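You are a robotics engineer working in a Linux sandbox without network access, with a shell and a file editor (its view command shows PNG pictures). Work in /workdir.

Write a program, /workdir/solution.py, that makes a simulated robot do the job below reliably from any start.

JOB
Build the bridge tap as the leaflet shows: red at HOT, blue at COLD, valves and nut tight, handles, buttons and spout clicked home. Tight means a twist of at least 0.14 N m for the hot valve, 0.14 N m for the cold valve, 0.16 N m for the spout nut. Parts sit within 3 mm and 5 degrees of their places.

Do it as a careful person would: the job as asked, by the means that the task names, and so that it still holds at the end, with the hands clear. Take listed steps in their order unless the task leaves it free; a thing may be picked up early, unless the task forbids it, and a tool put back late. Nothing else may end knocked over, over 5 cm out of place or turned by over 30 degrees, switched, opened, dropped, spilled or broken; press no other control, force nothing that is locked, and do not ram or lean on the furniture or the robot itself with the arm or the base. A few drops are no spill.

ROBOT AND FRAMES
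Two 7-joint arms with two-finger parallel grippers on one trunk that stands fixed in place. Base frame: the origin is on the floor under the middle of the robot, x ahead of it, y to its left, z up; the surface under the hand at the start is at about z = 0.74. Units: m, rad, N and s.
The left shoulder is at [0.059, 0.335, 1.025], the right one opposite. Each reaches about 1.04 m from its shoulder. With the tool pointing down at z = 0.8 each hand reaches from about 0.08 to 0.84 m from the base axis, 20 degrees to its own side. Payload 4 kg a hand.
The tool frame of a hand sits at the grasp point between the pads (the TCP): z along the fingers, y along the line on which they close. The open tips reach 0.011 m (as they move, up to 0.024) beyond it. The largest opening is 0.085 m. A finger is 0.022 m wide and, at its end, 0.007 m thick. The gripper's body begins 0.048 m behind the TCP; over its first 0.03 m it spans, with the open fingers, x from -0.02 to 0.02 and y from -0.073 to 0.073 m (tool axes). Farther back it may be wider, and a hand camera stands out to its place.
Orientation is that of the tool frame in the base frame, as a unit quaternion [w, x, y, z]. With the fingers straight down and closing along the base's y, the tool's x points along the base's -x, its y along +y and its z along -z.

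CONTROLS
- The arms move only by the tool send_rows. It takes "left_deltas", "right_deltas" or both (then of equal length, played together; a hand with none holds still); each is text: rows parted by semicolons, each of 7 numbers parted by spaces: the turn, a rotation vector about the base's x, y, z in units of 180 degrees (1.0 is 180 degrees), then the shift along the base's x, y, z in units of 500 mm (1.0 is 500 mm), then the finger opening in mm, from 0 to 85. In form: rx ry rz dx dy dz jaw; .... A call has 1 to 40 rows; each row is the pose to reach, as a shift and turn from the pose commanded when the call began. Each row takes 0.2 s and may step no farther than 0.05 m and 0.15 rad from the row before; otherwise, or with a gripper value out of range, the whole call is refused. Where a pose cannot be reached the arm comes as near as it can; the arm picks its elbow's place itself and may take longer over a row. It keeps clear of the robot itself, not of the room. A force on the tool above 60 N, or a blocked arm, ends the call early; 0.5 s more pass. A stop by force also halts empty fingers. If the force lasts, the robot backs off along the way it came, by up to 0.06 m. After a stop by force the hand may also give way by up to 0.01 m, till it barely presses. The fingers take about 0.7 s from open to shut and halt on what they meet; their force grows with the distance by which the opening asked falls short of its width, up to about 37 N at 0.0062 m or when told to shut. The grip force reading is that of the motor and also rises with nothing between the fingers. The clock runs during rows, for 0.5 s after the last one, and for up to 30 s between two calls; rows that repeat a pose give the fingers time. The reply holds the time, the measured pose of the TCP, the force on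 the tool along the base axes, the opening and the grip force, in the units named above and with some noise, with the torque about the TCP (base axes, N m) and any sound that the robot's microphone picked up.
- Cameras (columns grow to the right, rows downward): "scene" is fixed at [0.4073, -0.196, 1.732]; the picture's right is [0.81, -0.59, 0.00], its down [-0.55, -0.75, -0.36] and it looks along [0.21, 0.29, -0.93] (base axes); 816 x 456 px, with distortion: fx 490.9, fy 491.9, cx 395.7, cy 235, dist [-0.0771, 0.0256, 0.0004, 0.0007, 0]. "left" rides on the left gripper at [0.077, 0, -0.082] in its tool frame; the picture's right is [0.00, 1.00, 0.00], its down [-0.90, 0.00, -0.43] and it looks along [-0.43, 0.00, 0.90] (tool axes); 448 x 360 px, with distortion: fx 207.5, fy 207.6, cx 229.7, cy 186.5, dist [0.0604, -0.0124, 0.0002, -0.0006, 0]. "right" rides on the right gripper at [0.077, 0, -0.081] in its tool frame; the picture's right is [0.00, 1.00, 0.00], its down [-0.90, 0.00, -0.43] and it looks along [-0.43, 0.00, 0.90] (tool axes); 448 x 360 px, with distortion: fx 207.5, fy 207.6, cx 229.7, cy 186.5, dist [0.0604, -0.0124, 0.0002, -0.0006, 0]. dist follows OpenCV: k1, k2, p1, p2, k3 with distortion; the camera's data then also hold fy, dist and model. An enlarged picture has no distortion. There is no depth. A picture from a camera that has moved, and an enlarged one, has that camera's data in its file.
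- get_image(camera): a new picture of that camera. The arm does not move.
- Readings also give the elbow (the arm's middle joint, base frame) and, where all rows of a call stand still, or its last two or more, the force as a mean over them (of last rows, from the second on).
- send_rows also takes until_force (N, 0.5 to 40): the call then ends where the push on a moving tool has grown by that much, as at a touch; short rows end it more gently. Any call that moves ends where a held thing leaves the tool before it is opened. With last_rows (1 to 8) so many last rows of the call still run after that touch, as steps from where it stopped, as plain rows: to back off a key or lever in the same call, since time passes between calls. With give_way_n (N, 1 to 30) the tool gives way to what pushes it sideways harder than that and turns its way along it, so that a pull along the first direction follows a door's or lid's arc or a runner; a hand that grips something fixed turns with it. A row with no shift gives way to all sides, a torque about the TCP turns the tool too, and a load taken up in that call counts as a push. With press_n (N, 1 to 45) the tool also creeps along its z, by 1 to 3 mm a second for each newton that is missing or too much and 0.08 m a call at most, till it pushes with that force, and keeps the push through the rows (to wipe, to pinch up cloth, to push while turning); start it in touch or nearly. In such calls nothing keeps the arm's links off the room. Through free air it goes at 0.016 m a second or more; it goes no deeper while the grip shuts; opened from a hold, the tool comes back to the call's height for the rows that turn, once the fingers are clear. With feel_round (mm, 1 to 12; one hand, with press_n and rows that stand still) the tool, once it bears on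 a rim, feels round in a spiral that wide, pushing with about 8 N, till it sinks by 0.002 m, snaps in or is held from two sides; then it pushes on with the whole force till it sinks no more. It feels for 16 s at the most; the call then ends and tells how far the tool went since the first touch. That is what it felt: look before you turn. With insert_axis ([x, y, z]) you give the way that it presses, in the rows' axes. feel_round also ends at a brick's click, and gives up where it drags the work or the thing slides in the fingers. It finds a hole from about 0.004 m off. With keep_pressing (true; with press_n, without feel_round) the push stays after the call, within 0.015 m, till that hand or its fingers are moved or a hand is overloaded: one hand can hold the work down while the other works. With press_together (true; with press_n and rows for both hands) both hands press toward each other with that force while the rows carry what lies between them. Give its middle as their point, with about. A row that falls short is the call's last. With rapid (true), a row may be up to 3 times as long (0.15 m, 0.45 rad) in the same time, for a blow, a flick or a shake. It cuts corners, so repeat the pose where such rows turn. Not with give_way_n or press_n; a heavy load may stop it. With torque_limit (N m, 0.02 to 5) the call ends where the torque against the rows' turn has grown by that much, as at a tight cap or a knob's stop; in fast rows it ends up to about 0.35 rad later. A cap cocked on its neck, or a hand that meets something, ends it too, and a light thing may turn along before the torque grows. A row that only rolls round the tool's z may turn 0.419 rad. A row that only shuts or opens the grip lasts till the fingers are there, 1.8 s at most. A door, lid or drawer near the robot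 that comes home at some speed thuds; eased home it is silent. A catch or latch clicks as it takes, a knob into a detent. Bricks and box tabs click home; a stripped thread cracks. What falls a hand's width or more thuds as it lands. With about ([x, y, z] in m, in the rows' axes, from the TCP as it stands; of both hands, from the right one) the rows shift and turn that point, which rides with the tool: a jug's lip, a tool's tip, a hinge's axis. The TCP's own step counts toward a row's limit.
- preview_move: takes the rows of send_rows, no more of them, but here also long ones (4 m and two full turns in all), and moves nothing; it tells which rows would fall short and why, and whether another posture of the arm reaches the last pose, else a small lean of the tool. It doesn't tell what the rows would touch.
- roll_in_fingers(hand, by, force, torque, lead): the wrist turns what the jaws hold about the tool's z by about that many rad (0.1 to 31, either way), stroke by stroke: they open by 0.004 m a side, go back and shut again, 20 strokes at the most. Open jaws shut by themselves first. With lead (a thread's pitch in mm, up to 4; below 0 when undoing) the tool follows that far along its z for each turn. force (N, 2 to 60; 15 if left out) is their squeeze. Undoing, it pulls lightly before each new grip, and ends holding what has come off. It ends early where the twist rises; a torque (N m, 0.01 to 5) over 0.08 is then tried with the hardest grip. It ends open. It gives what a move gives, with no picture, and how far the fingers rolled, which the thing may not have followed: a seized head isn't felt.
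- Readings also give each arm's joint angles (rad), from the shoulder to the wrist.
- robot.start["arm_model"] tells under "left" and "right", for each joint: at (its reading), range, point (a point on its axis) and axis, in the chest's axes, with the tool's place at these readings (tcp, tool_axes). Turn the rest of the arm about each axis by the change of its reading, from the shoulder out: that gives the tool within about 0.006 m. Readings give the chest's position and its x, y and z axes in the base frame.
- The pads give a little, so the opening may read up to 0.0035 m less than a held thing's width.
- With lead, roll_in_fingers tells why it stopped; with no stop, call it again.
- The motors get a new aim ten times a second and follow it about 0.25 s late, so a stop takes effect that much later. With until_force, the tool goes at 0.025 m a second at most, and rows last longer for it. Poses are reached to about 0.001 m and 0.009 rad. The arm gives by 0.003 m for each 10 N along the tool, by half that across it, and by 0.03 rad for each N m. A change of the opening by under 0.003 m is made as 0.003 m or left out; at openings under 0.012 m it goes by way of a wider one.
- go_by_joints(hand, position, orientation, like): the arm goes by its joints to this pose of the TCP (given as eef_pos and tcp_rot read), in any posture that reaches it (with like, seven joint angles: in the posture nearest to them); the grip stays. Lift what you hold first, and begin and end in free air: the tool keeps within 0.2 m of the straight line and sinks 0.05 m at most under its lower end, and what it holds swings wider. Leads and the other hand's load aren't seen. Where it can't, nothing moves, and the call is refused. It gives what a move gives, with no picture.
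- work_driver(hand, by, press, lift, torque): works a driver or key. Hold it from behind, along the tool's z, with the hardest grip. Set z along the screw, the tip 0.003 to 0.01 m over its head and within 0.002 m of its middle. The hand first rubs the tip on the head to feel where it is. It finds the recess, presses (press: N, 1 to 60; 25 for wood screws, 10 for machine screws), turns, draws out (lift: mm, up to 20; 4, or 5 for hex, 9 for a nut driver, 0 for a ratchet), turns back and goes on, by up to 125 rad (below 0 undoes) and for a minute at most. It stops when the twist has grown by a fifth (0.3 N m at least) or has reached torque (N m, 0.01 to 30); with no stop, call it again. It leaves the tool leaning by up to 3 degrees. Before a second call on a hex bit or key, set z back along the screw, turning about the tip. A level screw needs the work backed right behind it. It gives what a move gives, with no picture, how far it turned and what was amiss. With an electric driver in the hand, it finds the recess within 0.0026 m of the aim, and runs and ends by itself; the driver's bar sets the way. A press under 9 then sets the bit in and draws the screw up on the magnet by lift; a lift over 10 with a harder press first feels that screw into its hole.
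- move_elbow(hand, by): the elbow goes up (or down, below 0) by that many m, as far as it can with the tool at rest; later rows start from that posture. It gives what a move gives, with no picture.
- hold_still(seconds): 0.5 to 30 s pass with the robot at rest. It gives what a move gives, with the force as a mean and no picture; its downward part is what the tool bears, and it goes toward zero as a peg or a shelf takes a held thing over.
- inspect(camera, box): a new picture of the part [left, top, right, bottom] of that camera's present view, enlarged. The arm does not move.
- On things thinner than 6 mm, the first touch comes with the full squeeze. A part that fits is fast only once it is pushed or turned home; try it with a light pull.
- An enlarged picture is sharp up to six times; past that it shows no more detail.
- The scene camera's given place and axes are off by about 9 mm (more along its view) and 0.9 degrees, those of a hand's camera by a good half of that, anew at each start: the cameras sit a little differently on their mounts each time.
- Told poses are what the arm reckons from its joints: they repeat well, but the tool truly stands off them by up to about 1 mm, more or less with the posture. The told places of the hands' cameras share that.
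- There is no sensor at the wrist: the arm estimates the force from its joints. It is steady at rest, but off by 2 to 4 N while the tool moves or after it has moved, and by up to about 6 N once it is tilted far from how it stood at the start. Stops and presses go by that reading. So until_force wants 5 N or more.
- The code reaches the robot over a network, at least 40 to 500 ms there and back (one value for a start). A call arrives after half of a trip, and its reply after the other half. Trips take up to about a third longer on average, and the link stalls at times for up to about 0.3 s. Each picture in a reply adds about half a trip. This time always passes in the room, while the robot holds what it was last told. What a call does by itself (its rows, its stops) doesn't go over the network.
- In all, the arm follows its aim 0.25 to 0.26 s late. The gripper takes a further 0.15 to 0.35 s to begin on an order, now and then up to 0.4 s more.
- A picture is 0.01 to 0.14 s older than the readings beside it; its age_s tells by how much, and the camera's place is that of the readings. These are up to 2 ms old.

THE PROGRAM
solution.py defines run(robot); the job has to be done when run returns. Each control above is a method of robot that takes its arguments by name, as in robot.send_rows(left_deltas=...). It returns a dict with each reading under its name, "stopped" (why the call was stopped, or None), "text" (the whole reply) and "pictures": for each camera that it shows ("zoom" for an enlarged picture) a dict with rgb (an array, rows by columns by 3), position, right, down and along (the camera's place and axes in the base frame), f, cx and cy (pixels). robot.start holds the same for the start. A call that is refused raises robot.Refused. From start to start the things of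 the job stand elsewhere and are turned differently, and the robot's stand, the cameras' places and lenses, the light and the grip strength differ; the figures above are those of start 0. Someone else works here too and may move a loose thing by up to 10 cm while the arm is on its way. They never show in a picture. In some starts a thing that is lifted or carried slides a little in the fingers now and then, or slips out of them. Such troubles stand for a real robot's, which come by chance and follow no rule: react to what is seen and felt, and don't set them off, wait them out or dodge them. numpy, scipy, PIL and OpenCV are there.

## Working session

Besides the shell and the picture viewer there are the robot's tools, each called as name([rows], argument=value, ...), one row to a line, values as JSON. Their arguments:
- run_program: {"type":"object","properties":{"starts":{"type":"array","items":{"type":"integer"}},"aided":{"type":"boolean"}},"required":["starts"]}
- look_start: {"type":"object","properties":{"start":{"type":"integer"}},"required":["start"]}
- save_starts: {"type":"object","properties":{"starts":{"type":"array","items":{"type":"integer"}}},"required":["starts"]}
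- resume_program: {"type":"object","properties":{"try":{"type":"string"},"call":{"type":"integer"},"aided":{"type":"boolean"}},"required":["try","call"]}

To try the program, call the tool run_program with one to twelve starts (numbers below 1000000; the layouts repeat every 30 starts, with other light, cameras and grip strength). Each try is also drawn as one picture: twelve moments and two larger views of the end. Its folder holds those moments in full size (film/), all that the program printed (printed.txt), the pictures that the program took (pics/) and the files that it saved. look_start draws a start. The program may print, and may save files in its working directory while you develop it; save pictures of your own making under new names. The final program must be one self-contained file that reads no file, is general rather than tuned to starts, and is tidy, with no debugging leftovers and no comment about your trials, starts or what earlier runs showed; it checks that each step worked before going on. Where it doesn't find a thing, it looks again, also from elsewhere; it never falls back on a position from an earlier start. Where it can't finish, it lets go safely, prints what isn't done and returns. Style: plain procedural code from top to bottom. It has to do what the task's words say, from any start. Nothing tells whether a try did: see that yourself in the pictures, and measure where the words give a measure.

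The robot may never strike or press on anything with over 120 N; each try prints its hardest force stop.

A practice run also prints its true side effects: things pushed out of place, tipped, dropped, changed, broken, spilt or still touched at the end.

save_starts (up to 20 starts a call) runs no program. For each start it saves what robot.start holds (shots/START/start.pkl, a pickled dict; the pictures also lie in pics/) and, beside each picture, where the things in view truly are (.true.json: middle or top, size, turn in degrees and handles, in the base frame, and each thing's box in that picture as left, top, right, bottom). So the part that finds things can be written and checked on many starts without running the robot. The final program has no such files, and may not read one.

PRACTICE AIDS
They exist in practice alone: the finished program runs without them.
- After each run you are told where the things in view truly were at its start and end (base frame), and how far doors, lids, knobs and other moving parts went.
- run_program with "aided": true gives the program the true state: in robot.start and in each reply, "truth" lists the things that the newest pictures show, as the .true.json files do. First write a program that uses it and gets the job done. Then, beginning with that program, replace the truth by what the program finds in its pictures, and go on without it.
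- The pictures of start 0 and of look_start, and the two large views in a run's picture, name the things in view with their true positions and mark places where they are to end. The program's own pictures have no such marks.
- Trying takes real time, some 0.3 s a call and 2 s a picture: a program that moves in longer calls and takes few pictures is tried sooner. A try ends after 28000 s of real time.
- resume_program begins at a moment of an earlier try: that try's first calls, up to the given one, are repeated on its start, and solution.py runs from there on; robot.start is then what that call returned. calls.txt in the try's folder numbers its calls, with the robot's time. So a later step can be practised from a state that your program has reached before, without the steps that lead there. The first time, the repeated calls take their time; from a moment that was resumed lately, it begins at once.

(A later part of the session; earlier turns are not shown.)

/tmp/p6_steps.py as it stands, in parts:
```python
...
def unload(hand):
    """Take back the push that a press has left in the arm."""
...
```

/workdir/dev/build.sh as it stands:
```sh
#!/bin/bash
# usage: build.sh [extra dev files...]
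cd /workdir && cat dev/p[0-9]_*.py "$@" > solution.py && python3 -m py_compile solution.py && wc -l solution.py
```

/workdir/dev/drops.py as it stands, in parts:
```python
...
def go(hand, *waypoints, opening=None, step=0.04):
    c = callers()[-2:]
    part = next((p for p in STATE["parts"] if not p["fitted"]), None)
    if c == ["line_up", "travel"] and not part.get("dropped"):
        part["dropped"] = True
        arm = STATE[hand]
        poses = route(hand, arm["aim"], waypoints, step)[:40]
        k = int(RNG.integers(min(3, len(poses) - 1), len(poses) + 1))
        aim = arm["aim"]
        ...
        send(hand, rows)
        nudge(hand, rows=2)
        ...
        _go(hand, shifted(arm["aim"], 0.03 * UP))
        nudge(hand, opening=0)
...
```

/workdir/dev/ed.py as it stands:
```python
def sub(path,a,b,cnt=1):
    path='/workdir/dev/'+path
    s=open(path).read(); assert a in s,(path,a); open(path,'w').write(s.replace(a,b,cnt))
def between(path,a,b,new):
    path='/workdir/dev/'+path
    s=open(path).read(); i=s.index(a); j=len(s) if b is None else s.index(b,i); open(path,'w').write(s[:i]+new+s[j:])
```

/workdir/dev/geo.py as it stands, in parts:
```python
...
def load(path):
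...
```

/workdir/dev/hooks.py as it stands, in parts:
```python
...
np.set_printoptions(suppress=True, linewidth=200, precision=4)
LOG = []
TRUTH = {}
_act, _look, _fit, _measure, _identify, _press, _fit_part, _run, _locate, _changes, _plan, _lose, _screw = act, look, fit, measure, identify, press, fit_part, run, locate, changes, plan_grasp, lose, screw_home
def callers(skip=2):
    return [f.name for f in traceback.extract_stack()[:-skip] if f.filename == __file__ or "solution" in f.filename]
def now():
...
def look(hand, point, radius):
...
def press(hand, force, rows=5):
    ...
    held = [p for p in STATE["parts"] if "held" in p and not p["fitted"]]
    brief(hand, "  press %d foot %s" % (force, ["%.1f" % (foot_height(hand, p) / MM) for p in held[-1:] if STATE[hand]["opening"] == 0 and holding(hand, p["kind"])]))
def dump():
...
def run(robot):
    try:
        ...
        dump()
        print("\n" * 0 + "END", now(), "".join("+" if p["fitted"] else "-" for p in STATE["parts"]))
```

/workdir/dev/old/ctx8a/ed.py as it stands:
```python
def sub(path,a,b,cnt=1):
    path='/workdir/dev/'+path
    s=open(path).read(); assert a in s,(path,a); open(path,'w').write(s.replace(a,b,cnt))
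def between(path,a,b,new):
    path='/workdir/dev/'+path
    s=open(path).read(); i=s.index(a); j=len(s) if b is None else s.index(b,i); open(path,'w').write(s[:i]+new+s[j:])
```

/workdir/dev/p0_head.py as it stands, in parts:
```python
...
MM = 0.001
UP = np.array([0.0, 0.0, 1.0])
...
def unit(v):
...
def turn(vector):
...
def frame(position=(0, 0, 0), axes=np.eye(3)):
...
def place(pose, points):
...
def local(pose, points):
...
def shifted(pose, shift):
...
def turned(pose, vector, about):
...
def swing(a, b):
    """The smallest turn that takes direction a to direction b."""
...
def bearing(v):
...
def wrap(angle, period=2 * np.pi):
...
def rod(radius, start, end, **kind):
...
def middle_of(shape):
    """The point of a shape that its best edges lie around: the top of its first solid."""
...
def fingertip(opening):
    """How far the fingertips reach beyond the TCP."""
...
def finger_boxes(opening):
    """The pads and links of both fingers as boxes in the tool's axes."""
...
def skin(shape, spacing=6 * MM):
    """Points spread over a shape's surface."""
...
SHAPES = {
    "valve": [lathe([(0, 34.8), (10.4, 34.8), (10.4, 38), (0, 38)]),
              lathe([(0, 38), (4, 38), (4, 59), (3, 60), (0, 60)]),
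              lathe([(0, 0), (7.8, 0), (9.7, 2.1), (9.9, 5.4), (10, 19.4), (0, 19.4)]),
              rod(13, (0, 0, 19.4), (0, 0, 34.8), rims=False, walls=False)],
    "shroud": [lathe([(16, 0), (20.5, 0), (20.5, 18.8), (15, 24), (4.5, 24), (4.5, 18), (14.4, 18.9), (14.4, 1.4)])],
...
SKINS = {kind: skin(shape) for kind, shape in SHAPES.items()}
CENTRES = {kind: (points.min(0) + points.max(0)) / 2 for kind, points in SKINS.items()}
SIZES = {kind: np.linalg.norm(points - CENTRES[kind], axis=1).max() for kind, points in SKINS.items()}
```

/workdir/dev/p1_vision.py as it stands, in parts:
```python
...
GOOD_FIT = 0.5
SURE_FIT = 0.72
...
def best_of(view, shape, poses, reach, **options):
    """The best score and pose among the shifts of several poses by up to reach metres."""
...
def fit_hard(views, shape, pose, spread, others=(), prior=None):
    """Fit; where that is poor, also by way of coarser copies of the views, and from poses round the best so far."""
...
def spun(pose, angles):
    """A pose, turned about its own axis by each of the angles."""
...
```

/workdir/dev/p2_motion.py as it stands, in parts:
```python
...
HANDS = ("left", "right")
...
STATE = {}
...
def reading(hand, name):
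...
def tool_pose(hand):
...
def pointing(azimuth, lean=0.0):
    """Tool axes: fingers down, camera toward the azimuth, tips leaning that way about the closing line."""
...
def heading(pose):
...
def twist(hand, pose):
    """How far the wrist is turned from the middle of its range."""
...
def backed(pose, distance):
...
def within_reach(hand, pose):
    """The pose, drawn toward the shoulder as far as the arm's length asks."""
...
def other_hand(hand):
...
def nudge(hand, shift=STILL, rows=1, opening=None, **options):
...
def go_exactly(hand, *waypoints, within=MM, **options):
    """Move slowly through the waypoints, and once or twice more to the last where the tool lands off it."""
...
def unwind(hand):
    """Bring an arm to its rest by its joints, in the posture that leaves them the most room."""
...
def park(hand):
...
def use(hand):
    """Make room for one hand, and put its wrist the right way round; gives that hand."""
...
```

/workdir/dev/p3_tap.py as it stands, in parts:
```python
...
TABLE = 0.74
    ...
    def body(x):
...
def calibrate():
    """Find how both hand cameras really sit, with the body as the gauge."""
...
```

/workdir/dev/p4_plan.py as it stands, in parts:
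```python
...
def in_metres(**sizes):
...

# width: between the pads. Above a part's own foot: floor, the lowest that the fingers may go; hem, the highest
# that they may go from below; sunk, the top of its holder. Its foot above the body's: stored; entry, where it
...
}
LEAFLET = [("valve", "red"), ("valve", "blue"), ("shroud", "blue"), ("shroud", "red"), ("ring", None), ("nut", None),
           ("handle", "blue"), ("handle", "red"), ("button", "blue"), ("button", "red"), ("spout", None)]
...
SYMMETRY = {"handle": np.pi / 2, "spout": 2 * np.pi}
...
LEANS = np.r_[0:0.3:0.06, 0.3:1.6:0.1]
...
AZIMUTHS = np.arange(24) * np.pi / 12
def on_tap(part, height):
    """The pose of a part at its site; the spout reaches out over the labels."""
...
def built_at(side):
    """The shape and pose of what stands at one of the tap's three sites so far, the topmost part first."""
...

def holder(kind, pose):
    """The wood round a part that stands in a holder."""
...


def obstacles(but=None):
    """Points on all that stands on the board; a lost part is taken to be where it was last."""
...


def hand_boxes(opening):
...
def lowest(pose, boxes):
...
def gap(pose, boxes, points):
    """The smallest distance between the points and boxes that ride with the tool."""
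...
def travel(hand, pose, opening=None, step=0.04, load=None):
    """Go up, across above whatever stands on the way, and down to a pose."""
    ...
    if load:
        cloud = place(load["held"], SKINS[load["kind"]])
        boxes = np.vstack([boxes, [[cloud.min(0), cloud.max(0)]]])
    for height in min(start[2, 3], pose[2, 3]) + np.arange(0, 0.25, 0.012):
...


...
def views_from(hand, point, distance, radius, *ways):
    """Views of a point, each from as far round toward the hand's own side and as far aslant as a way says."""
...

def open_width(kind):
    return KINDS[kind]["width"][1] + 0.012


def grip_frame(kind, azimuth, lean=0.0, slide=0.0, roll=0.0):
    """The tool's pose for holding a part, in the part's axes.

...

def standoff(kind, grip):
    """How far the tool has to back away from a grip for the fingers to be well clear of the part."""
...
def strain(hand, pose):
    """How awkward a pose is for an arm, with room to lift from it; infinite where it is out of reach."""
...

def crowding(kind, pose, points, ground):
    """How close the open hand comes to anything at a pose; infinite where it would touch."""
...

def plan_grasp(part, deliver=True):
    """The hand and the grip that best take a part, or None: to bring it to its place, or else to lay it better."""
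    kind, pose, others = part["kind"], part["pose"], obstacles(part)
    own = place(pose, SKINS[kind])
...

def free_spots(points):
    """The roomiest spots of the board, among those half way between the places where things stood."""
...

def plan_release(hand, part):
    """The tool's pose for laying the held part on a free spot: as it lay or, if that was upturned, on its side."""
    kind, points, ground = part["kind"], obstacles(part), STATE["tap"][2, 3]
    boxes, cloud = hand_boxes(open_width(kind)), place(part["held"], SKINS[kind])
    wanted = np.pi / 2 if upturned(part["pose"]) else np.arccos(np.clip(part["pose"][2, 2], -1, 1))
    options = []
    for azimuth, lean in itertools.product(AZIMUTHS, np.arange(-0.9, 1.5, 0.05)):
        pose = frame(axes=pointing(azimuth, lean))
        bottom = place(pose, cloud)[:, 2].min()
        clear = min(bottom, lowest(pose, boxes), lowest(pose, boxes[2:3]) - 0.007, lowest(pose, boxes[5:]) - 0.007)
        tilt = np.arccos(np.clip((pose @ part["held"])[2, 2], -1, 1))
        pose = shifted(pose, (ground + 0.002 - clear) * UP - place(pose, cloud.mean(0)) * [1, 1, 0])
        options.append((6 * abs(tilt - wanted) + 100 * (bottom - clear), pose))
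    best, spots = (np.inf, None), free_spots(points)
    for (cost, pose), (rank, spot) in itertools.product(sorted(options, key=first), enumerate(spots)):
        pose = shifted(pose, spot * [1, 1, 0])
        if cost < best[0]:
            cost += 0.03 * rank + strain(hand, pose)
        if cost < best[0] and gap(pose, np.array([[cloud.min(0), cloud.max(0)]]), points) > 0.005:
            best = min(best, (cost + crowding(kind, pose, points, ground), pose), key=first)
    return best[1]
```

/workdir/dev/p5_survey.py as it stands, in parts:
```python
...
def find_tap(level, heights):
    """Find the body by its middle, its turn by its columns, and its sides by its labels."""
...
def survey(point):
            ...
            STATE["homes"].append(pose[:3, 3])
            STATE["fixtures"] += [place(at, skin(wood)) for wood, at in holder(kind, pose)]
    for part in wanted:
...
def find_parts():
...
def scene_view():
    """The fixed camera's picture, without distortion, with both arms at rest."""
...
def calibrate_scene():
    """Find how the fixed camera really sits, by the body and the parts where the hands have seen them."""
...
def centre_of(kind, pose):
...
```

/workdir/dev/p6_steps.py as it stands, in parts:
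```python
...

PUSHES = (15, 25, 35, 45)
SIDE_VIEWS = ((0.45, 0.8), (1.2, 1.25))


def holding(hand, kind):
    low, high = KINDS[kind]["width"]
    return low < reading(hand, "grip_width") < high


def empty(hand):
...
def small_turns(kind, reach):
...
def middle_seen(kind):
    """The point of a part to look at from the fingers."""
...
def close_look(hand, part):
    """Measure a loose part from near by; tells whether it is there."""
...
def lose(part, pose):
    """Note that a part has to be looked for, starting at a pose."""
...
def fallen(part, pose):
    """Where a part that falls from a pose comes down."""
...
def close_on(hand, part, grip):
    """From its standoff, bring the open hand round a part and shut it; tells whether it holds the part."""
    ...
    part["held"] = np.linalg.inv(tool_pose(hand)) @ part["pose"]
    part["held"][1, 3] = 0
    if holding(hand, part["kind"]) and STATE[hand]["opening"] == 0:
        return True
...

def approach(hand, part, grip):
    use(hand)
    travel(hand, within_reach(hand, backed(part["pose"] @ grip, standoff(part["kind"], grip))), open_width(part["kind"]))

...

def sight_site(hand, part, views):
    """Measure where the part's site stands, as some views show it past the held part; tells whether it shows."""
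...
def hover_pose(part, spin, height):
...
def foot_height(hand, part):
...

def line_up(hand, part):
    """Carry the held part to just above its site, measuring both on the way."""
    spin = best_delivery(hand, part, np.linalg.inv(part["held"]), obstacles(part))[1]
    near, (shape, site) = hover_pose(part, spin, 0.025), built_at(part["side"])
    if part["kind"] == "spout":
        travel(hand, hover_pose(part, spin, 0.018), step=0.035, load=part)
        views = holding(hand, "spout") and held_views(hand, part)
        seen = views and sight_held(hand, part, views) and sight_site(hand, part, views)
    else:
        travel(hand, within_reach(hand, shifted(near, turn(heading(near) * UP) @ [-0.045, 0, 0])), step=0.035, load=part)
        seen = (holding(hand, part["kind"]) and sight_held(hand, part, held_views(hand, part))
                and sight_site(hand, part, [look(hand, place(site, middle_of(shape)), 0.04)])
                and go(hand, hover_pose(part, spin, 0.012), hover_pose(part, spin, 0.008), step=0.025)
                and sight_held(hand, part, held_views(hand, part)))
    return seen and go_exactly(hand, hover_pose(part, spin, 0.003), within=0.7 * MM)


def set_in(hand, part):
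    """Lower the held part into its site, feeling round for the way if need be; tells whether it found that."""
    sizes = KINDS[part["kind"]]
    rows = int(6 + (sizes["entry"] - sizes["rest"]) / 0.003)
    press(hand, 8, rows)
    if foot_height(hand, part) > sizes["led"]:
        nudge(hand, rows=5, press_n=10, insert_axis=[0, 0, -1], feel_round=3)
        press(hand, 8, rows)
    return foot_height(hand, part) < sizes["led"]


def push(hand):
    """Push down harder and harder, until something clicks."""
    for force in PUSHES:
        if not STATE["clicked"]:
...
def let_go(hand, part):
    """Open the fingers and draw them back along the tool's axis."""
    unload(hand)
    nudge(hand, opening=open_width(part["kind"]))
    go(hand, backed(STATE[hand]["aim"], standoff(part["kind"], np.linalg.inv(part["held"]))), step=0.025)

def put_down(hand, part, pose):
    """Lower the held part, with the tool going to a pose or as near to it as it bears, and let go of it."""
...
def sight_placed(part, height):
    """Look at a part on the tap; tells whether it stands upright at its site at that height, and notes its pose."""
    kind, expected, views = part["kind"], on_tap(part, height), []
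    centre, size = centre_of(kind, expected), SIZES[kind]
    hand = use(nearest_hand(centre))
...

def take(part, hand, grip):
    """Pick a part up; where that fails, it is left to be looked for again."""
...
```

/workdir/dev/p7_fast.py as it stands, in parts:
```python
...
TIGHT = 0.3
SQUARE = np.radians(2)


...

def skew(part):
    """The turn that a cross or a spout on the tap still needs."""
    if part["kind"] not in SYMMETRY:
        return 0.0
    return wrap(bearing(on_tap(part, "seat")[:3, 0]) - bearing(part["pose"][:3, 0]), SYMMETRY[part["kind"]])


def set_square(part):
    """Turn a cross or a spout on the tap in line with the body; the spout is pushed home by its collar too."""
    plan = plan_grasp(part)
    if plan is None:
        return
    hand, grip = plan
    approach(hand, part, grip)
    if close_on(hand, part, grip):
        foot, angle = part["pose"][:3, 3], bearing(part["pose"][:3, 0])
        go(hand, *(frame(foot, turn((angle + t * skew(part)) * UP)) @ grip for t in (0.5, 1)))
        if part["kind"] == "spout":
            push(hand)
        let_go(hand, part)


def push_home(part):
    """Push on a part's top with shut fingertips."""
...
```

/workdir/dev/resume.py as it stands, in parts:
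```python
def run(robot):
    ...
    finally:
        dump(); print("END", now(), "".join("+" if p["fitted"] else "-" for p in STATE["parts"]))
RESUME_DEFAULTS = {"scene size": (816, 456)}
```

View /workdir/start0/pics/000_scene.png

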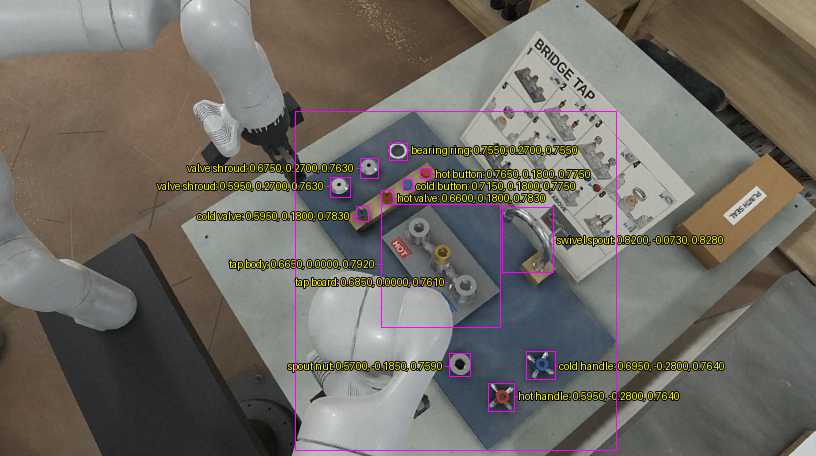

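```bash
cd /workdir; cat > /tmp/e1.py <<'EOF'
exec(open('/workdir/dev/ed.py').read())
P='p4_plan.py'
between(P,'# width: between the pads.','LEAFLET = ','''# width: between the pads. Above a part's own foot: floor, the lowest that the fingers may go; sunk, the top of its
# holder. Its foot above the body's: stored; entry, where it first meets the tap; led, below which it has found its
# way in; rest, where it comes to lie; seat, where it is home. slack: how far it can slide down and still be held.
KINDS = {
    "valve": in_metres(width=(20, 29), floor=24, sunk=20, stored=2, entry=62, led=52, rest=49, seat=42, slack=0),
    "shroud": in_metres(width=(37, 43), floor=5, sunk=0, stored=0, entry=102, led=65, rest=62, seat=62, slack=0),
    "ring": in_metres(width=(38, 44), floor=1.8, sunk=0, stored=0, entry=83, led=69, rest=66, seat=66, slack=0),
    "nut": in_metres(width=(37, 43), floor=4, sunk=0, stored=0, entry=83, led=81.3, rest=79.5, seat=74, slack=0),
    "handle": in_metres(width=(20, 26), floor=17.5, sunk=0, stored=0, entry=102, led=92.5, rest=89.5, seat=88, slack=0),
    "button": in_metres(width=(18, 24), floor=7.8, sunk=6, stored=16, entry=114, led=111.8, rest=109.5, seat=108, slack=0),
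    "spout": in_metres(width=(14, 21), floor=38, sunk=30, stored=0, entry=90, led=70, rest=62, seat=60, slack=40),
}
# How far the wood of a holder reaches round a hole, along the tap's x and y.
WOOD = in_metres(valve=(33, 20), button=(26, 20), spout=(25, 25))
''')
between(P,'def holder(','def obstacles(','''def skew(part):
    """The turn that a cross or a spout on the tap still needs."""
    if part["kind"] not in SYMMETRY:
        return 0.0
    return wrap(bearing(on_tap(part, "seat")[:3, 0]) - bearing(part["pose"][:3, 0]), SYMMETRY[part["kind"]])


def holder(kind, pose):
    """What hides the foot of a part that stands in a holder."""
    sunk, stored = KINDS[kind]["sunk"], KINDS[kind]["stored"]
    inside = sunk and pose[2, 2] > 0.99 and abs(pose[2, 3] - STATE["tap"][2, 3] - stored) < 0.005
    return [([rod(24, (0, 0, -stored / MM), (0, 0, sunk / MM))], pose)] if inside else []


def wood_round(kind, pose):
    """Points in the holder of a part."""
    (x, y), top = WOOD[kind], KINDS[kind]["stored"] + KINDS[kind]["sunk"]
    foot = np.append(pose[:2, 3], STATE["tap"][2, 3])
    return place(frame(foot, STATE["tap"][:3, :3]), np.mgrid[-x:x:11j, -y:y:8j, 0:top:5j].reshape(3, -1).T)


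''')
sub(P,'''        cloud = place(load["held"], SKINS[load["kind"]])
        boxes''','''        own = SKINS[load["kind"]]
        cloud = place(load["held"], np.vstack([own, own - KINDS[load["kind"]]["slack"] * UP]))
        boxes''')
between(P,'def open_width(','def grip_frame(','''def open_for(width):
    return width[1] + 0.012


''')
between(P,'def crowding(','def free_spots(','''def crowding(width, pose, points, ground):
    """How close the hand, open for a width, comes to anything at a pose; infinite where it would touch."""
    boxes = hand_boxes(open_for(width))
    bottom = lowest(pose, boxes)
    if bottom < ground + MM or lowest(pose, boxes[2:3]) < ground + 0.008 or lowest(pose, boxes[5:]) < ground + 0.008:
        return np.inf
    points = points[points[:, 2] > bottom]
    room = min(gap(pose, boxes[:6], points), gap(pose, boxes[6:], points) / 4)
    return np.inf if room < 1.5 * MM else 200 * max(0.005 - room, 0)


def best_delivery(hand, part, grip, points):
    """The least cost, and the turn of the part about its axis, with which the hand can set it in."""
    kind, rest = part["kind"], on_tap(part, "rest")
    rise = (KINDS[kind]["entry"] - KINDS[kind]["rest"] + KINDS[kind]["slack"] - 0.018) * UP
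    options, best = [], (np.inf, 0.0)
    for spin, pose in zip(AZIMUTHS, spun(rest, AZIMUTHS)):
        askew = abs(wrap(spin, SYMMETRY[kind])) if kind in SYMMETRY else 0
        options.append((strain(hand, shifted(pose @ grip, rise)) + (askew > 0.01) * (2 + askew), spin, pose @ grip))
    for cost, spin, pose in sorted(options, key=first):
        if cost < best[0]:
            best = min(best, (cost + crowding(KINDS[kind]["width"], pose, points, STATE["tap"][2, 3]), spin))
    return best


def delivery_cost(hand, part, grip, points):
    return best_delivery(hand, part, grip, points)[0]


def squaring_poses(part, grip):
    """The tool's poses for turning a part on the tap in line with the body."""
    foot, angle, steps = part["pose"][:3, 3], bearing(part["pose"][:3, 0]), int(2 + abs(skew(part)) / 0.2)
    return [frame(foot, turn((angle + skew(part) * k / steps) * UP)) @ grip for k in range(1, steps + 1)]


def squaring_cost(hand, part, grip, points):
    return max(strain(hand, pose) + crowding(KINDS[part["kind"]]["width"], pose, points, STATE["tap"][2, 3])
               for pose in squaring_poses(part, grip))


def proper_grips(part):
    """The cost, grip and width of each way to take a part so that its foot stays free."""
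    for azimuth, lean, slide, roll in itertools.product(AZIMUTHS, LEANS, (0, 0.004, 0.008), (0, np.pi)):
        grip = grip_frame(part["kind"], azimuth, lean, slide, roll)
        grasp = part["pose"] @ grip
        if abs(grasp[2, 1]) < 0.4 and (lean > 0.3 or slide == roll == 0):
            slant = max(lean, np.arccos(np.clip(-grasp[2, 2], -1, 1)))
            yield 3 * slant + 5 * abs(grasp[2, 1]) + 100 * slide + 0.2 * roll, grip, KINDS[part["kind"]]["width"]


def awry(part, ups):
    """How far a part is from lying handily, when one of these directions in its own axes points up."""
    if part["kind"] == "spout":
        return np.arccos(np.clip(np.abs(ups[..., 1]), 0, 1))
    tilts = np.arccos(np.clip(ups[..., 2], -1, 1))
    # A cap that is upside down can't be righted in one go, and from any slant it topples back.
    return np.abs(tilts - np.pi / 2) if part["kind"] in ("shroud", "nut") and part["pose"][2, 2] < -0.4 else tilts


def pinch_lines(kind, pose):
    """The middle, azimuth, closing line and width of each level pinch: across a solid of a part, or from end to end."""
    for azimuth in AZIMUTHS:
        line = turn(azimuth * UP)[:, 1]
        for solid in SHAPES[kind]:
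            at = pose @ solid["frame"]
            if abs(line @ at[:3, 2]) < 0.135:
                across = unit(line - at[:3, 2] * (line @ at[:3, 2]))
                yield place(at, solid["ball"][0]), azimuth, across, 2 * solid["section"][:, 0].max()
        if abs(line @ pose[:3, 2]) > 0.985 and kind != "spout":
            yield place(pose, CENTRES[kind]), azimuth, unit(pose[:3, 2] * (line @ pose[:3, 2])), np.ptp(SKINS[kind][:, 2])


def any_grips(part):
    """The cost, grip and width of each pinch by which a part can be moved; cheap where it can then be laid handily."""
    kind, pose = part["kind"], part["pose"]
    own, ups = place(pose, SKINS[kind]), np.array([pointing(0, lean)[2] for lean in np.arange(-0.8, 1.05, 0.05)])
    for middle, azimuth, line, width in pinch_lines(kind, pose):
        shut = np.array(finger_boxes(width + 0.003))
        for lean in np.arange(-0.75, 1.25, 0.15):
            axes = turn(swing(turn(azimuth * UP)[:, 1], line)) @ pointing(azimuth, lean)
            cost = 6 * awry(part, ups @ axes.T @ pose[:3, :3]).min() + 0.5 * abs(lean) + 20 * np.linalg.norm(middle - own.mean(0))
            for depth, aside in itertools.product((0.009, 0.005, 0.002), (0, -0.004, 0.004, -0.008, 0.008)):
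                grasp = frame(middle + aside * axes[:, 0] + (depth - fingertip(width)) * axes[:, 2], axes)
                if gap(grasp, shut, own) > 0:
                    yield cost + 100 * (0.009 - depth + abs(aside)), np.linalg.inv(pose) @ grasp, width + np.array([-0.008, 0.002])


def plan_grasp(part, grips, onward=None):
    """The hand, grip and width that best take a part, or None; onward gives the cost of what is to follow."""
    pose, others, options = part["pose"], obstacles(part), []
    own = place(pose, SKINS[part["kind"]])
    points, ground = np.vstack([others, own]), min(own[:, 2].min(), STATE["tap"][2, 3])
    for cost, grip, width in grips(part):
        cost += 1.5 * sum(np.abs(pose @ grip - missed).max() < 0.3 for missed in part["missed"])
        options += [(cost + strain(hand, pose @ grip), hand, grip, width) for hand in HANDS]
    best = np.inf, None
    for cost, hand, grip, width in sorted(options, key=first):
        if cost < best[0]:
            cost += crowding(width, pose @ grip, points, ground)
        if cost < best[0] and onward:
            cost += onward(hand, part, grip, others)
        best = min(best, (cost, (hand, grip, width)), key=first)
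    return best[1]


''')
between(P,'def plan_release(',None,'''def plan_release(hand, part):
    """The tool's pose for laying the held part handily on a free spot."""
    points, ground = obstacles(part), STATE["tap"][2, 3]
    boxes, cloud = hand_boxes(open_for(part["width"])), place(part["held"], SKINS[part["kind"]])
    options = []
    for azimuth, lean in itertools.product(AZIMUTHS, np.arange(-0.9, 1.5, 0.05)):
        pose = frame(axes=pointing(azimuth, lean))
        bottom = place(pose, cloud)[:, 2].min()
        clear = min(bottom, lowest(pose, boxes), lowest(pose, boxes[2:3]) - 0.007, lowest(pose, boxes[5:]) - 0.007)
        pose = shifted(pose, (ground + 0.002 - clear) * UP - place(pose, cloud.mean(0)) * [1, 1, 0])
        options.append((6 * awry(part, (pose @ part["held"])[2, :3]) + 100 * (bottom - clear), pose))
    best, spots = (np.inf, None), free_spots(points)
    for (cost, pose), (rank, spot) in itertools.product(sorted(options, key=first), enumerate(spots)):
        pose = shifted(pose, spot * [1, 1, 0])
        if cost < best[0]:
            cost += 0.03 * rank + strain(hand, pose)
        if cost < best[0] and gap(pose, np.array([[cloud.min(0), cloud.max(0)]]), points) > 0.005:
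            best = min(best, (cost + crowding(part["width"], pose, points, ground), pose), key=first)
    return best[1]
''')
P='p5_survey.py'
sub(P,'''[place(at, skin(wood)) for wood, at in holder(kind, pose)]''','''[wood_round(kind, pose)] if holder(kind, pose) else []''')
P='p6_steps.py'
sub(P,'''def holding(hand, kind):
    low, high = KINDS[kind]["width"]
    return low < reading(hand, "grip_width") < high
''','''def holding(hand, part):
    return part["width"][0] < reading(hand, "grip_width") < part["width"][1]
''')
sub(P,'''    part["held"][1, 3] = 0
    if holding(hand, part["kind"]) and''','''    part["held"][1, 3] = np.linalg.inv(grip)[1, 3]
    if holding(hand, part) and''')
between(P,'def approach(','def sight_site(','''def approach(part, hand, grip, width):
    use(hand)
    part["width"] = width
    travel(hand, within_reach(hand, backed(part["pose"] @ grip, standoff(part["kind"], grip))), open_for(width))


def held_views(hand, part):
    """Views of a held part: by the hand's own camera or, as the spout's arch blocks that, by the other hand's."""
    kind, tool = part["kind"], tool_pose(hand)
    if kind != "spout":
        return [look(hand, place(tool @ part["held"], middle_seen(kind)), max(0.036, 0.7 * SIZES[kind]))]
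    views = views_from(other_hand(hand), place(tool @ part["held"], [0.04, 0, 0.04]), 0.26, 0.135, *SIDE_VIEWS)
    park(other_hand(hand))
    return [dict(view, fingers=(tool, float(reading(hand, "grip_width")))) for view in views]


def sight_held(hand, part, views):
    """Measure how the part sits in the fingers; tells whether it is still there."""
    kind, shape, tool = part["kind"], SHAPES[part["kind"]], views[0]["fingers"][0]
    expected, best = tool @ part["held"], (0, None)
    # A part may have slid between the pads, and turned about the line on which they close.
    stages = [(0, [0], 0.005, 0.002)]
    stages += [(slide, np.arange(-0.5, 0.51, 0.1), 0.015, 0.005) for slide in np.arange(0, KINDS[kind]["slack"] + 0.01, 0.02)]
    for slide, tips, reach, spread in stages:
        slid = expected @ frame(-slide * UP)
        poses = [turned(pose, tip * tool[:3, 1], place(expected, middle_seen(kind)))
                 for tip in tips for pose in spun(slid, small_turns(kind, 0.12))]
        if best[0] < SURE_FIT:
            for pose in best_of(views[-1], shape, poses, reach, level=False)[1], slid:
                if best[0] < SURE_FIT:
                    best = max(best, fit_hard(views, shape, pose, [spread] * 3 + [0.1] * 3, prior=slid), key=first)
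    if best[0] > GOOD_FIT:
        part["held"] = np.linalg.inv(tool) @ best[1]
    return best[0] > GOOD_FIT and holding(hand, part)


''')
between(P,'def line_up(','def push(','''def line_up(hand, part):
    """Carry the held part to just above its site, measuring both on the way."""
    spin = best_delivery(hand, part, np.linalg.inv(part["held"]), obstacles(part))[1]
    near, (shape, site) = hover_pose(part, spin, 0.025), built_at(part["side"])
    if part["kind"] == "spout":
        travel(hand, hover_pose(part, spin, KINDS["spout"]["slack"] + 0.015), step=0.035, load=part)
        views = holding(hand, part) and held_views(hand, part)
        seen = views and sight_held(hand, part, views) and sight_site(hand, part, views)
    else:
        travel(hand, within_reach(hand, shifted(near, turn(heading(near) * UP) @ [-0.045, 0, 0])), step=0.035, load=part)
        seen = (holding(hand, part) and sight_held(hand, part, held_views(hand, part))
                and sight_site(hand, part, [look(hand, place(site, middle_of(shape)), 0.04)])
                and go(hand, hover_pose(part, spin, 0.012), hover_pose(part, spin, 0.008), step=0.025)
                and sight_held(hand, part, held_views(hand, part)))
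    lowered = spun(on_tap(part, "rest"), [spin])[0] @ np.linalg.inv(part["held"])
    room = seen and crowding(part["width"], lowered, obstacles(part), STATE["tap"][2, 3]) < np.inf
    return room and go_exactly(hand, hover_pose(part, spin, 0.008), hover_pose(part, spin, 0.003), within=0.7 * MM)


def set_in(hand, part):
    """Lower the held part into its site, feeling round for the way if need be; tells whether it found that."""
    sizes = KINDS[part["kind"]]
    rows = int(6 + (sizes["entry"] - sizes["rest"]) / 0.003)
    press(hand, 8, rows)
    if foot_height(hand, part) > sizes["led"] and not STATE["clicked"]:
        nudge(hand, rows=5, press_n=10, insert_axis=[0, 0, -1], feel_round=3)
        press(hand, 8, rows)
    return foot_height(hand, part) < sizes["led"] or STATE["clicked"]


''')
sub(P,'opening=open_width(part["kind"]))\n    go(','opening=open_for(part["width"]))\n    go(')
sub(P,'''    kind, expected, views = part["kind"], on_tap(part, height), []
''','''    kind, expected, views = part["kind"], spun(on_tap(part, height), [-skew(part)])[0], []
''')
between(P,'def take(',None,'''def take(part, hand, grip, width):
    """Pick a part up; where that fails, it is left to be looked for again."""
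    approach(part, hand, grip, width)
    if close_look(hand, part) and close_on(hand, part, grip):
        return True
    lose(part, part["pose"])
    return False


def lift(hand, part):
    unload(hand)
    go(hand, shifted(STATE[hand]["aim"], (KINDS[part["kind"]]["sunk"] + 0.01) * UP), step=0.015)


def lay_better(part):
    """Move a part that can't be brought from where and how it lies to a free spot, turning it over if need be."""
    plan = plan_grasp(part, any_grips)
    if plan is None:
        lose(part, part["pose"])
    elif take(part, *plan):
        hand, grip, _ = plan
        lift(hand, part)
        pose = plan_release(hand, part)
        put_down(hand, part, part["pose"] @ grip if pose is None else pose)


def bring(part):
    """Take a part and set it in at its site. Where that fails, it is left to be looked for again."""
    plan = plan_grasp(part, proper_grips, delivery_cost)
    if plan is None:
        return lay_better(part)
    if not take(part, *plan):
        return
    hand, grip, _ = plan
    for _ in range(3):
        lift(hand, part)
        if holding(hand, part) and line_up(hand, part) and set_in(hand, part):
            axes = turn(bearing((tool_pose(hand) @ part["held"])[:3, 0]) * UP)
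            part["pose"] = frame(on_tap(part, "rest")[:3, 3], axes)
            if part["kind"] == "spout" and abs(skew(part)) < SQUARE:
                push(hand)
            let_go(hand, part)
            return STATE["clicked"] or sight_placed(part, "rest")
        if empty(hand):
            return lose(part, fallen(part, tool_pose(hand) @ part["held"]))
    part["missed"].append(part["pose"] @ grip)
    put_down(hand, part, part["pose"] @ np.linalg.inv(part["held"]))
    find_tap(STATE["tap"][2, 3], [0])
''')
sub(P,'PUSHES = (15, 25, 35, 45)\n','PUSHES = (15, 25, 35, 45)\nSQUARE = np.radians(2)\n')
P='p7_fast.py'
sub(P,'SQUARE = np.radians(2)\n','')
between(P,'def skew(','def push_home(','''def set_square(part):
    """Turn a cross or a spout on the tap in line with the body; a spout that nearly was so is pushed home too."""
    plan = plan_grasp(part, proper_grips, squaring_cost)
    if plan is None:
        return
    hand, grip, _ = plan
    approach(part, *plan)
    if close_on(hand, part, grip):
        go(hand, *squaring_poses(part, grip))
        if part["kind"] == "spout" and abs(skew(part)) < 0.15:
            push(hand)
        part["pose"] = on_tap(part, "rest")
        let_go(hand, part)


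''')
P='hooks.py'
sub(P,'LOG = []\n','''LOG = []
TRACE = open("trace.txt", "w")
def log(*a): print(*a, file=TRACE, flush=True)
''')
s=open('/workdir/dev/hooks.py').read()
head,tail=s.split('TRUTH = {}')
tail=tail.replace('print(','log(').replace('log("\\n" * 0 + "END"','print("END"')
tail=tail.replace('''def plan_grasp(part, deliver=True):
    t = time.process_time(); r = _plan(part, deliver)
    log("  plan", deliver,''','''def plan_grasp(part, grips, onward=None):
    t = time.process_time(); r = _plan(part, grips, onward)
    log("  plan", grips.__name__, onward and onward.__name__, r and r[2],''').replace('holding(hand, p["kind"])','holding(hand, p)')
open('/workdir/dev/hooks.py','w').write(head+'TRUTH = {}'+tail)
sub('drops.py','open_width(part["kind"])','open_for(part["width"])')
sub('drops.py','print(','log(')
EOF
python3 /tmp/e1.py && dev/build.sh dev/hooks.py; grep -n "open_width\|upturned\|holding(" dev/p*.py
```

```text
1806 solution.py
dev/p6_steps.py:10:def holding(hand, part):
dev/p6_steps.py:56:    if holding(hand, part) and STATE[hand]["opening"] == 0:
dev/p6_steps.py:96:    return best[0] > GOOD_FIT and holding(hand, part)
dev/p6_steps.py:124:        views = holding(hand, part) and held_views(hand, part)
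dev/p6_steps.py:128:        seen = (holding(hand, part) and sight_held(hand, part, held_views(hand, part))
dev/p6_steps.py:227:        if holding(hand, part) and line_up(hand, part) and set_in(hand, part):
```

```bash
cd /workdir; cat > /tmp/e2.py <<'EOF'
exec(open('/workdir/dev/ed.py').read())
P='p4_plan.py'
sub(P,'''        askew = abs(wrap(spin, SYMMETRY[kind])) if kind in SYMMETRY else 0
        options.append((strain(hand, shifted(pose @ grip, rise)) + (askew > 0.01) * (2 + askew), spin, pose @ grip))
''','''        # A spout may be set in askew and turned afterwards.
        askew = abs(wrap(spin, SYMMETRY[kind])) if kind in SYMMETRY else 0
        extra = 0 if askew < 0.01 else 2 + askew if kind == "spout" else np.inf
        options.append((strain(hand, shifted(pose @ grip, rise)) + extra, spin, pose @ grip))
''')
sub(P,'''width + np.array([-0.008, 0.002])''','''(0.6 * width, width + 0.002)''')
P='p6_steps.py'
sub(P,'''crowding(part["width"], lowered, obstacles(part), STATE["tap"][2, 3]) < np.inf''','''gap(lowered, hand_boxes(open_for(part["width"])), obstacles(part)) > 0''')
EOF
python3 /tmp/e2.py
cat > dev/t14.py <<'EOF'
"""plan availability for random lying poses: t14.py K count"""
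exec(open('/workdir/dev/dv.py').read())
from scipy.spatial import cKDTree
def setup(k):
    STATE.clear(); STATE.update(pickle.load(open('/workdir/runs/022_start30/state_%d.pkl'%k,'rb')))
    S0=pickle.load(open('/workdir/runs/022_start30/state_0.pkl','rb'))
    STATE['fixtures']=[wood_round(p['kind'],p['pose']) for p in S0['parts'] if holder(p['kind'],p['pose'])]
    return STATE['parts'][k]
TILTS={'valve':[90,97],'shroud':[0,90,180,180],'ring':[0],'nut':[0,90,180],'handle':[0,35,180,150],'button':[46,90,180]}
def rest_at(kind,axes,xy):
    g=STATE['tap'][2,3]; p=frame((*xy,0),axes); p=shifted(p,-(axes@CENTRES[kind])*[1,1,0]); c=place(p,SKINS[kind]); l=local(STATE['tap'],c)
    on=np.mean((abs(l[:,0])<0.065)&(abs(l[:,1])<0.12))
    if 0<on<0.7: return None
    return shifted(p,(g+0.012*(on>0)-c[:,2].min())*UP)
def sample_pose(part,rng):
    kind=part['kind']; tree=cKDTree(obstacles(part))
    while True:
        if kind=='spout': axes=turn(rng.uniform(0,6.28)*UP)@turn([rng.choice([-1.57,1.57]),0,0])
        else: axes=turn(rng.uniform(0,6.28)*UP)@turn([0,np.radians(rng.choice(TILTS[kind])),0])@turn(rng.uniform(0,6.28)*UP)
        p=rest_at(kind,axes,rng.uniform([0.54,-0.32],[0.83,0.32]))
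        if p is None: continue
        c=place(p,SKINS[kind]); c=c[c[:,2]>c[:,2].min()+0.006]
        if tree.query(c)[0].min()>0.0035: return p
if __name__=='__main__':
  for k in map(int,sys.argv[1].split(',')):
    part=setup(k); rng=np.random.default_rng(k); res={}; t=time.time(); tmax=0
    for i in range(int(sys.argv[2])):
        pose=part['pose']=sample_pose(part,rng); part['missed']=[]; t1=time.time()
        tilt=int(round(np.degrees(np.arccos(np.clip(pose[2,2],-1,1)))))
        plan=plan_grasp(part,proper_grips,delivery_cost)
        if plan:
            r='direct'
            if part['kind']=='spout': r+=' sq' if best_delivery(plan[0],part,plan[1],obstacles(part))[1]==0 else ' askew'
        else:
            plan=plan_grasp(part,any_grips)
            if not plan: r='NONE'; print('   none',part['kind'],tilt,centre_of(part['kind'],pose).round(3),np.degrees(bearing(pose[:3,2])).round())
            else:
                part['held']=np.linalg.inv(plan[1]); part['width']=plan[2]; rel=plan_release(plan[0],part)
                if rel is None: r='norelease'
                else:
                    new=rel@part['held']; r='pinch>%d'%(10*round(np.degrees(np.arccos(np.clip(new[2,2],-1,1)))/10))
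                    part['pose']=new; r+=' ok' if plan_grasp(part,proper_grips,delivery_cost) else ' again'
        tmax=max(tmax,time.time()-t1)
        res[(tilt,r)]=res.get((tilt,r),0)+1
    print(part['kind'],sorted(res.items()),'%.0fs max %.0f'%(time.time()-t,tmax),flush=True)
EOF
(timeout 550 python3 dev/t14.py 0,2,4,5 40 > /tmp/a.txt 2>&1 &) ; timeout 550 python3 dev/t14.py 10,6,8 40; sleep 5; cat /tmp/a.txt
```

```text
spout [((90, 'direct askew'), 25), ((90, 'direct sq'), 7), ((90, 'pinch>90 ok'), 8)] 20s max 2
   none handle 150 [ 0.776 -0.038  0.769] 73.0
handle [((0, 'direct'), 9), ((35, 'direct'), 10), ((150, 'NONE'), 1), ((150, 'pinch>30 ok'), 1), ((150, 'pinch>40 ok'), 4), ((150, 'pinch>50 ok'), 1), ((150, 'pinch>60 ok'), 1), ((150, 'pinch>70 ok'), 1), ((180, 'pinch>120 again'), 1), ((180, 'pinch>60 ok'), 9), ((180, 'pinch>70 ok'), 1), ((180, 'pinch>80 ok'), 1)] 40s max 3
   none button 46 [0.614 0.058 0.773] -67.0
   none button 180 [ 0.717 -0.026  0.771] 87.0
   none button 90 [ 0.748 -0.116  0.762] 145.0
   none button 46 [0.821 0.153 0.761] 61.0
   none button 90 [ 0.815 -0.076  0.762] 24.0
   none button 46 [ 0.741 -0.094  0.761] 21.0
button [((46, 'NONE'), 3), ((46, 'direct'), 11), ((90, 'NONE'), 2), ((90, 'direct'), 6), ((90, 'pinch>20 ok'), 1), ((180, 'NONE'), 1), ((180, 'pinch>70 ok'), 12), ((180, 'pinch>80 ok'), 2), ((180, 'pinch>90 ok'), 2)] 31s max 4
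   none valve 97 [0.79  0.027 0.765] -97.0
   none valve 90 [ 0.779 -0.054  0.764] 146.0
   none valve 90 [ 0.65  -0.045  0.776] -49.0
   none valve 90 [ 0.805 -0.015  0.764] -10.0
   none valve 90 [ 0.778 -0.07   0.764] 58.0
valve [((90, 'NONE'), 4), ((90, 'direct'), 8), ((90, 'pinch>0 ok'), 3), ((90, 'pinch>10 ok'), 1), ((90, 'pinch>20 ok'), 1), ((90, 'pinch>30 ok'), 1), ((90, 'pinch>40 ok'), 2), ((90, 'pinch>50 ok'), 1), ((90, 'pinch>90 again'), 1), ((97, 'NONE'), 1), ((97, 'direct'), 10), ((97, 'pinch>0 ok'), 2), ((97, 'pinch>10 ok'), 1), ((97, 'pinch>20 ok'), 1), ((97, 'pinch>30 ok'), 2), ((97, 'pinch>40 ok'), 1)] 25s max 1
   none shroud 180 [ 0.762 -0.059  0.763] 139.0
   none shroud 90 [ 0.783 -0.097  0.772] 8.0
shroud [((0, 'direct'), 7), ((90, 'NONE'), 1), ((90, 'direct'), 16), ((180, 'NONE'), 1), ((180, 'pinch>90 again'), 1), ((180, 'pinch>90 ok'), 14)] 34s max 3
   none ring 0 [ 0.802 -0.067  0.755] 0.0
ring [((0, 'NONE'), 1), ((0, 'direct'), 39)] 13s max 1
```

```bash
cd /workdir; cat > /tmp/e3.py <<'EOF'
exec(open('/workdir/dev/ed.py').read())
P='p4_plan.py'
between(P,'def awry(','def pinch_lines(','''def awry(kind, ups):
    """How far a part is from lying handily, when one of these directions in its own axes points up."""
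    axis, tilts = HANDY[kind]
    return np.abs(np.arccos(np.clip(ups[..., axis, None], -1, 1)) - np.radians(tilts)).min(-1)


''')
sub(P,'awry(part, ups @','awry(kind, ups @')
sub(P,'awry(part, (pose','awry(part["kind"], (pose')
sub(P,'LEAFLET = ','''# An axis of each part, and its tilts in degrees at which the part lies still and can be taken properly.
HANDY = {"valve": (2, [90]), "shroud": (2, [0, 90]), "ring": (2, [0, 180]), "nut": (2, [0, 90]), "handle": (2, [0]),
         "button": (2, [46, 90]), "spout": (1, [0, 180])}
LEAFLET = ''')
EOF
python3 /tmp/e3.py
cat > /tmp/t.py <<'EOF'
__name__='x'
exec(open('/workdir/dev/t14.py').read())
part=setup(10); rng=np.random.default_rng(10)
def info(plan):
    h,g,w=plan; c,s=best_delivery(h,part,g,obstacles(part))
    return "%s lean %.2f cam %.2f az %.0f tilt %.2f twist %.2f | deliver cost %.2f spin %.0f"%(h,np.arccos(-g[2,2]),g[2,0],np.degrees(bearing(g[:3,2])),np.arccos(-(part['pose']@g)[2,2]),twist(h,part['pose']@g),c,np.degrees(s))
print(info(plan_grasp(part,proper_grips,delivery_cost)))
rest=on_tap(part,'rest'); pts=obstacles(part)
for az in (90,270,75,105):
  for roll in (0,np.pi):
    for h in HANDS:
      print(az,round(roll),h,[ "%.1f/%.1f"%(strain(h,shifted(rest@grip_frame('spout',np.radians(az),l,0,roll),0.05*UP)),crowding(KINDS['spout']['width'],rest@grip_frame('spout',np.radians(az),l,0,roll),pts,0.751)) for l in (0.5,0.7,0.9,1.0,1.1,1.2,1.3,1.4)])
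for i in range(12):
    pose=part['pose']=sample_pose(part,rng); plan=plan_grasp(part,proper_grips,delivery_cost)
    print(pose[:3,3].round(2),'stem %.0f yup %.0f'%(np.degrees(bearing(pose[:3,2])),pose[2,1]),plan and info(plan))
EOF
python3 /tmp/t.py
```

```text
right lean 0.80 cam 0.72 az -75 tilt 0.83 twist -0.02 | deliver cost 0.37 spin 0
90 0 left ['0.2/0.0', '0.2/0.0', '0.3/0.3', '0.3/0.6', '0.4/inf', '0.4/inf', '0.5/inf', '0.5/inf']
90 0 right ['inf/0.0', 'inf/0.0', 'inf/0.3', 'inf/0.6', 'inf/inf', 'inf/inf', 'inf/inf', 'inf/inf']
90 3 left ['0.4/0.0', '0.6/0.1', '0.8/0.7', '1.0/inf', '1.1/inf', '1.3/inf', '1.4/inf', '1.6/inf']
90 3 right ['inf/0.0', 'inf/0.1', 'inf/0.7', 'inf/inf', 'inf/inf', 'inf/inf', 'inf/inf', 'inf/inf']
270 0 left ['inf/0.0', 'inf/0.0', 'inf/0.3', 'inf/0.6', 'inf/inf', 'inf/inf', 'inf/inf', 'inf/inf']
270 0 right ['0.2/0.0', '0.2/0.0', '0.3/0.3', '0.3/0.6', '0.4/inf', '0.4/inf', '0.5/inf', '0.5/inf']
270 3 left ['inf/0.0', 'inf/0.1', 'inf/0.7', 'inf/inf', 'inf/inf', 'inf/inf', 'inf/inf', 'inf/inf']
270 3 right ['0.4/0.0', '0.6/0.1', '0.9/0.7', '1.0/inf', '1.1/inf', '1.3/inf', '1.4/inf', '1.6/inf']
75 0 left ['0.3/0.0', '0.3/0.0', '0.4/0.3', '0.5/0.6', '0.5/inf', '0.6/inf', '0.7/inf', '0.8/inf']
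75 0 right ['inf/0.0', 'inf/0.0', 'inf/0.3', 'inf/0.6', 'inf/inf', 'inf/inf', 'inf/inf', 'inf/inf']
75 3 left ['0.4/0.0', '0.5/0.0', '0.7/0.5', '0.8/inf', '0.9/inf', '1.0/inf', '1.1/inf', '1.3/inf']
75 3 right ['inf/0.0', 'inf/0.0', 'inf/0.5', 'inf/inf', 'inf/inf', 'inf/inf', 'inf/inf', 'inf/inf']
105 0 left ['0.1/0.0', '0.1/0.0', '0.2/0.3', '0.2/0.6', '0.2/inf', '0.3/inf', '0.3/inf', '0.3/inf']
105 0 right ['inf/0.0', 'inf/0.0', 'inf/0.3', 'inf/0.6', 'inf/inf', 'inf/inf', 'inf/inf', 'inf/inf']
105 3 left ['0.7/0.0', '1.0/0.0', '1.3/0.5', '1.4/inf', '1.6/inf', '1.8/inf', '2.0/inf', '2.2/inf']
105 3 right ['inf/0.0', 'inf/0.0', 'inf/0.5', 'inf/inf', 'inf/inf', 'inf/inf', 'inf/inf', 'inf/inf']
[0.72 0.21 0.76] stem 33 yup -1 left lean 1.50 cam 1.00 az 75 tilt 0.27 twist 0.71 | deliver cost 3.64 spin 90
[0.85 0.1  0.76] stem -143 yup 1 right lean 0.90 cam -0.78 az -90 tilt 0.67 twist 0.15 | deliver cost 1.52 spin 0
[0.75 0.27 0.76] stem -36 yup -1 None
[0.67 0.33 0.76] stem -49 yup 1 left lean 1.30 cam 0.96 az -90 tilt 0.27 twist -0.78 | deliver cost 3.57 spin 285
[0.69 0.21 0.76] stem 21 yup -1 left lean 1.50 cam 1.00 az 75 tilt 0.27 twist 0.51 | deliver cost 3.64 spin 90
[ 0.72 -0.34  0.76] stem 8 yup 1 None
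[ 0.7  -0.15  0.76] stem -103 yup -1 right lean 0.90 cam 0.78 az 90 tilt 0.67 twist -2.00 | deliver cost 3.32 spin 60
[ 0.67 -0.35  0.76] stem 18 yup 1 right lean 1.40 cam 0.99 az -90 tilt 0.17 twist 0.31 | deliver cost 3.36 spin 285
[ 0.74 -0.29  0.76] stem 173 yup -1 left lean 0.70 cam -0.64 az 90 tilt 0.87 twist 0.67 | deliver cost 0.67 spin 0
[ 0.57 -0.28  0.76] stem 31 yup -1 right lean 1.10 cam 0.89 az 90 tilt 0.47 twist 0.39 | deliver cost 3.52 spin 60
[ 0.85 -0.05  0.76] stem -74 yup -1 None
[0.9  0.35 0.76] stem -106 yup -1 None
```

```bash
cd /workdir; cat >> dev/drops.py <<'EOF'
_fit_part2, BLOCKED = fit_part, set()
def fit_part(part):
    if part["side"] in BLOCKED: return False
    ok = _fit_part2(part)
    if not ok: BLOCKED.add(part["side"]); log("FAILED", part["kind"], now()); print("FAILED", part["kind"], now())
    return ok
def build():
    for hand in HANDS:
        unwind(hand)
    STATE["scenes"].append(scene_view())
    if not any(find_tap(TABLE + 0.01, np.arange(-0.02, 0.021, 0.01)) and calibrate() for _ in range(3)):
        return
    find_parts()
    calibrate_scene()
    for part in STATE["parts"]:
        STATE["current"] = [p is part for p in STATE["parts"]].index(True)
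        part["fitted"] = fit_part(part)
def report(): pass
EOF
python3 - <<'EOF'
exec(open('/workdir/dev/ed.py').read())
sub('drops.py','part = next((p for p in STATE["parts"] if not p["fitted"]), None)','part = STATE["parts"][STATE["current"]] if "current" in STATE else next((p for p in STATE["parts"] if not p["fitted"]), None)')
EOF
dev/build.sh dev/hooks.py dev/drops.py
```

```text
1848 solution.py
```

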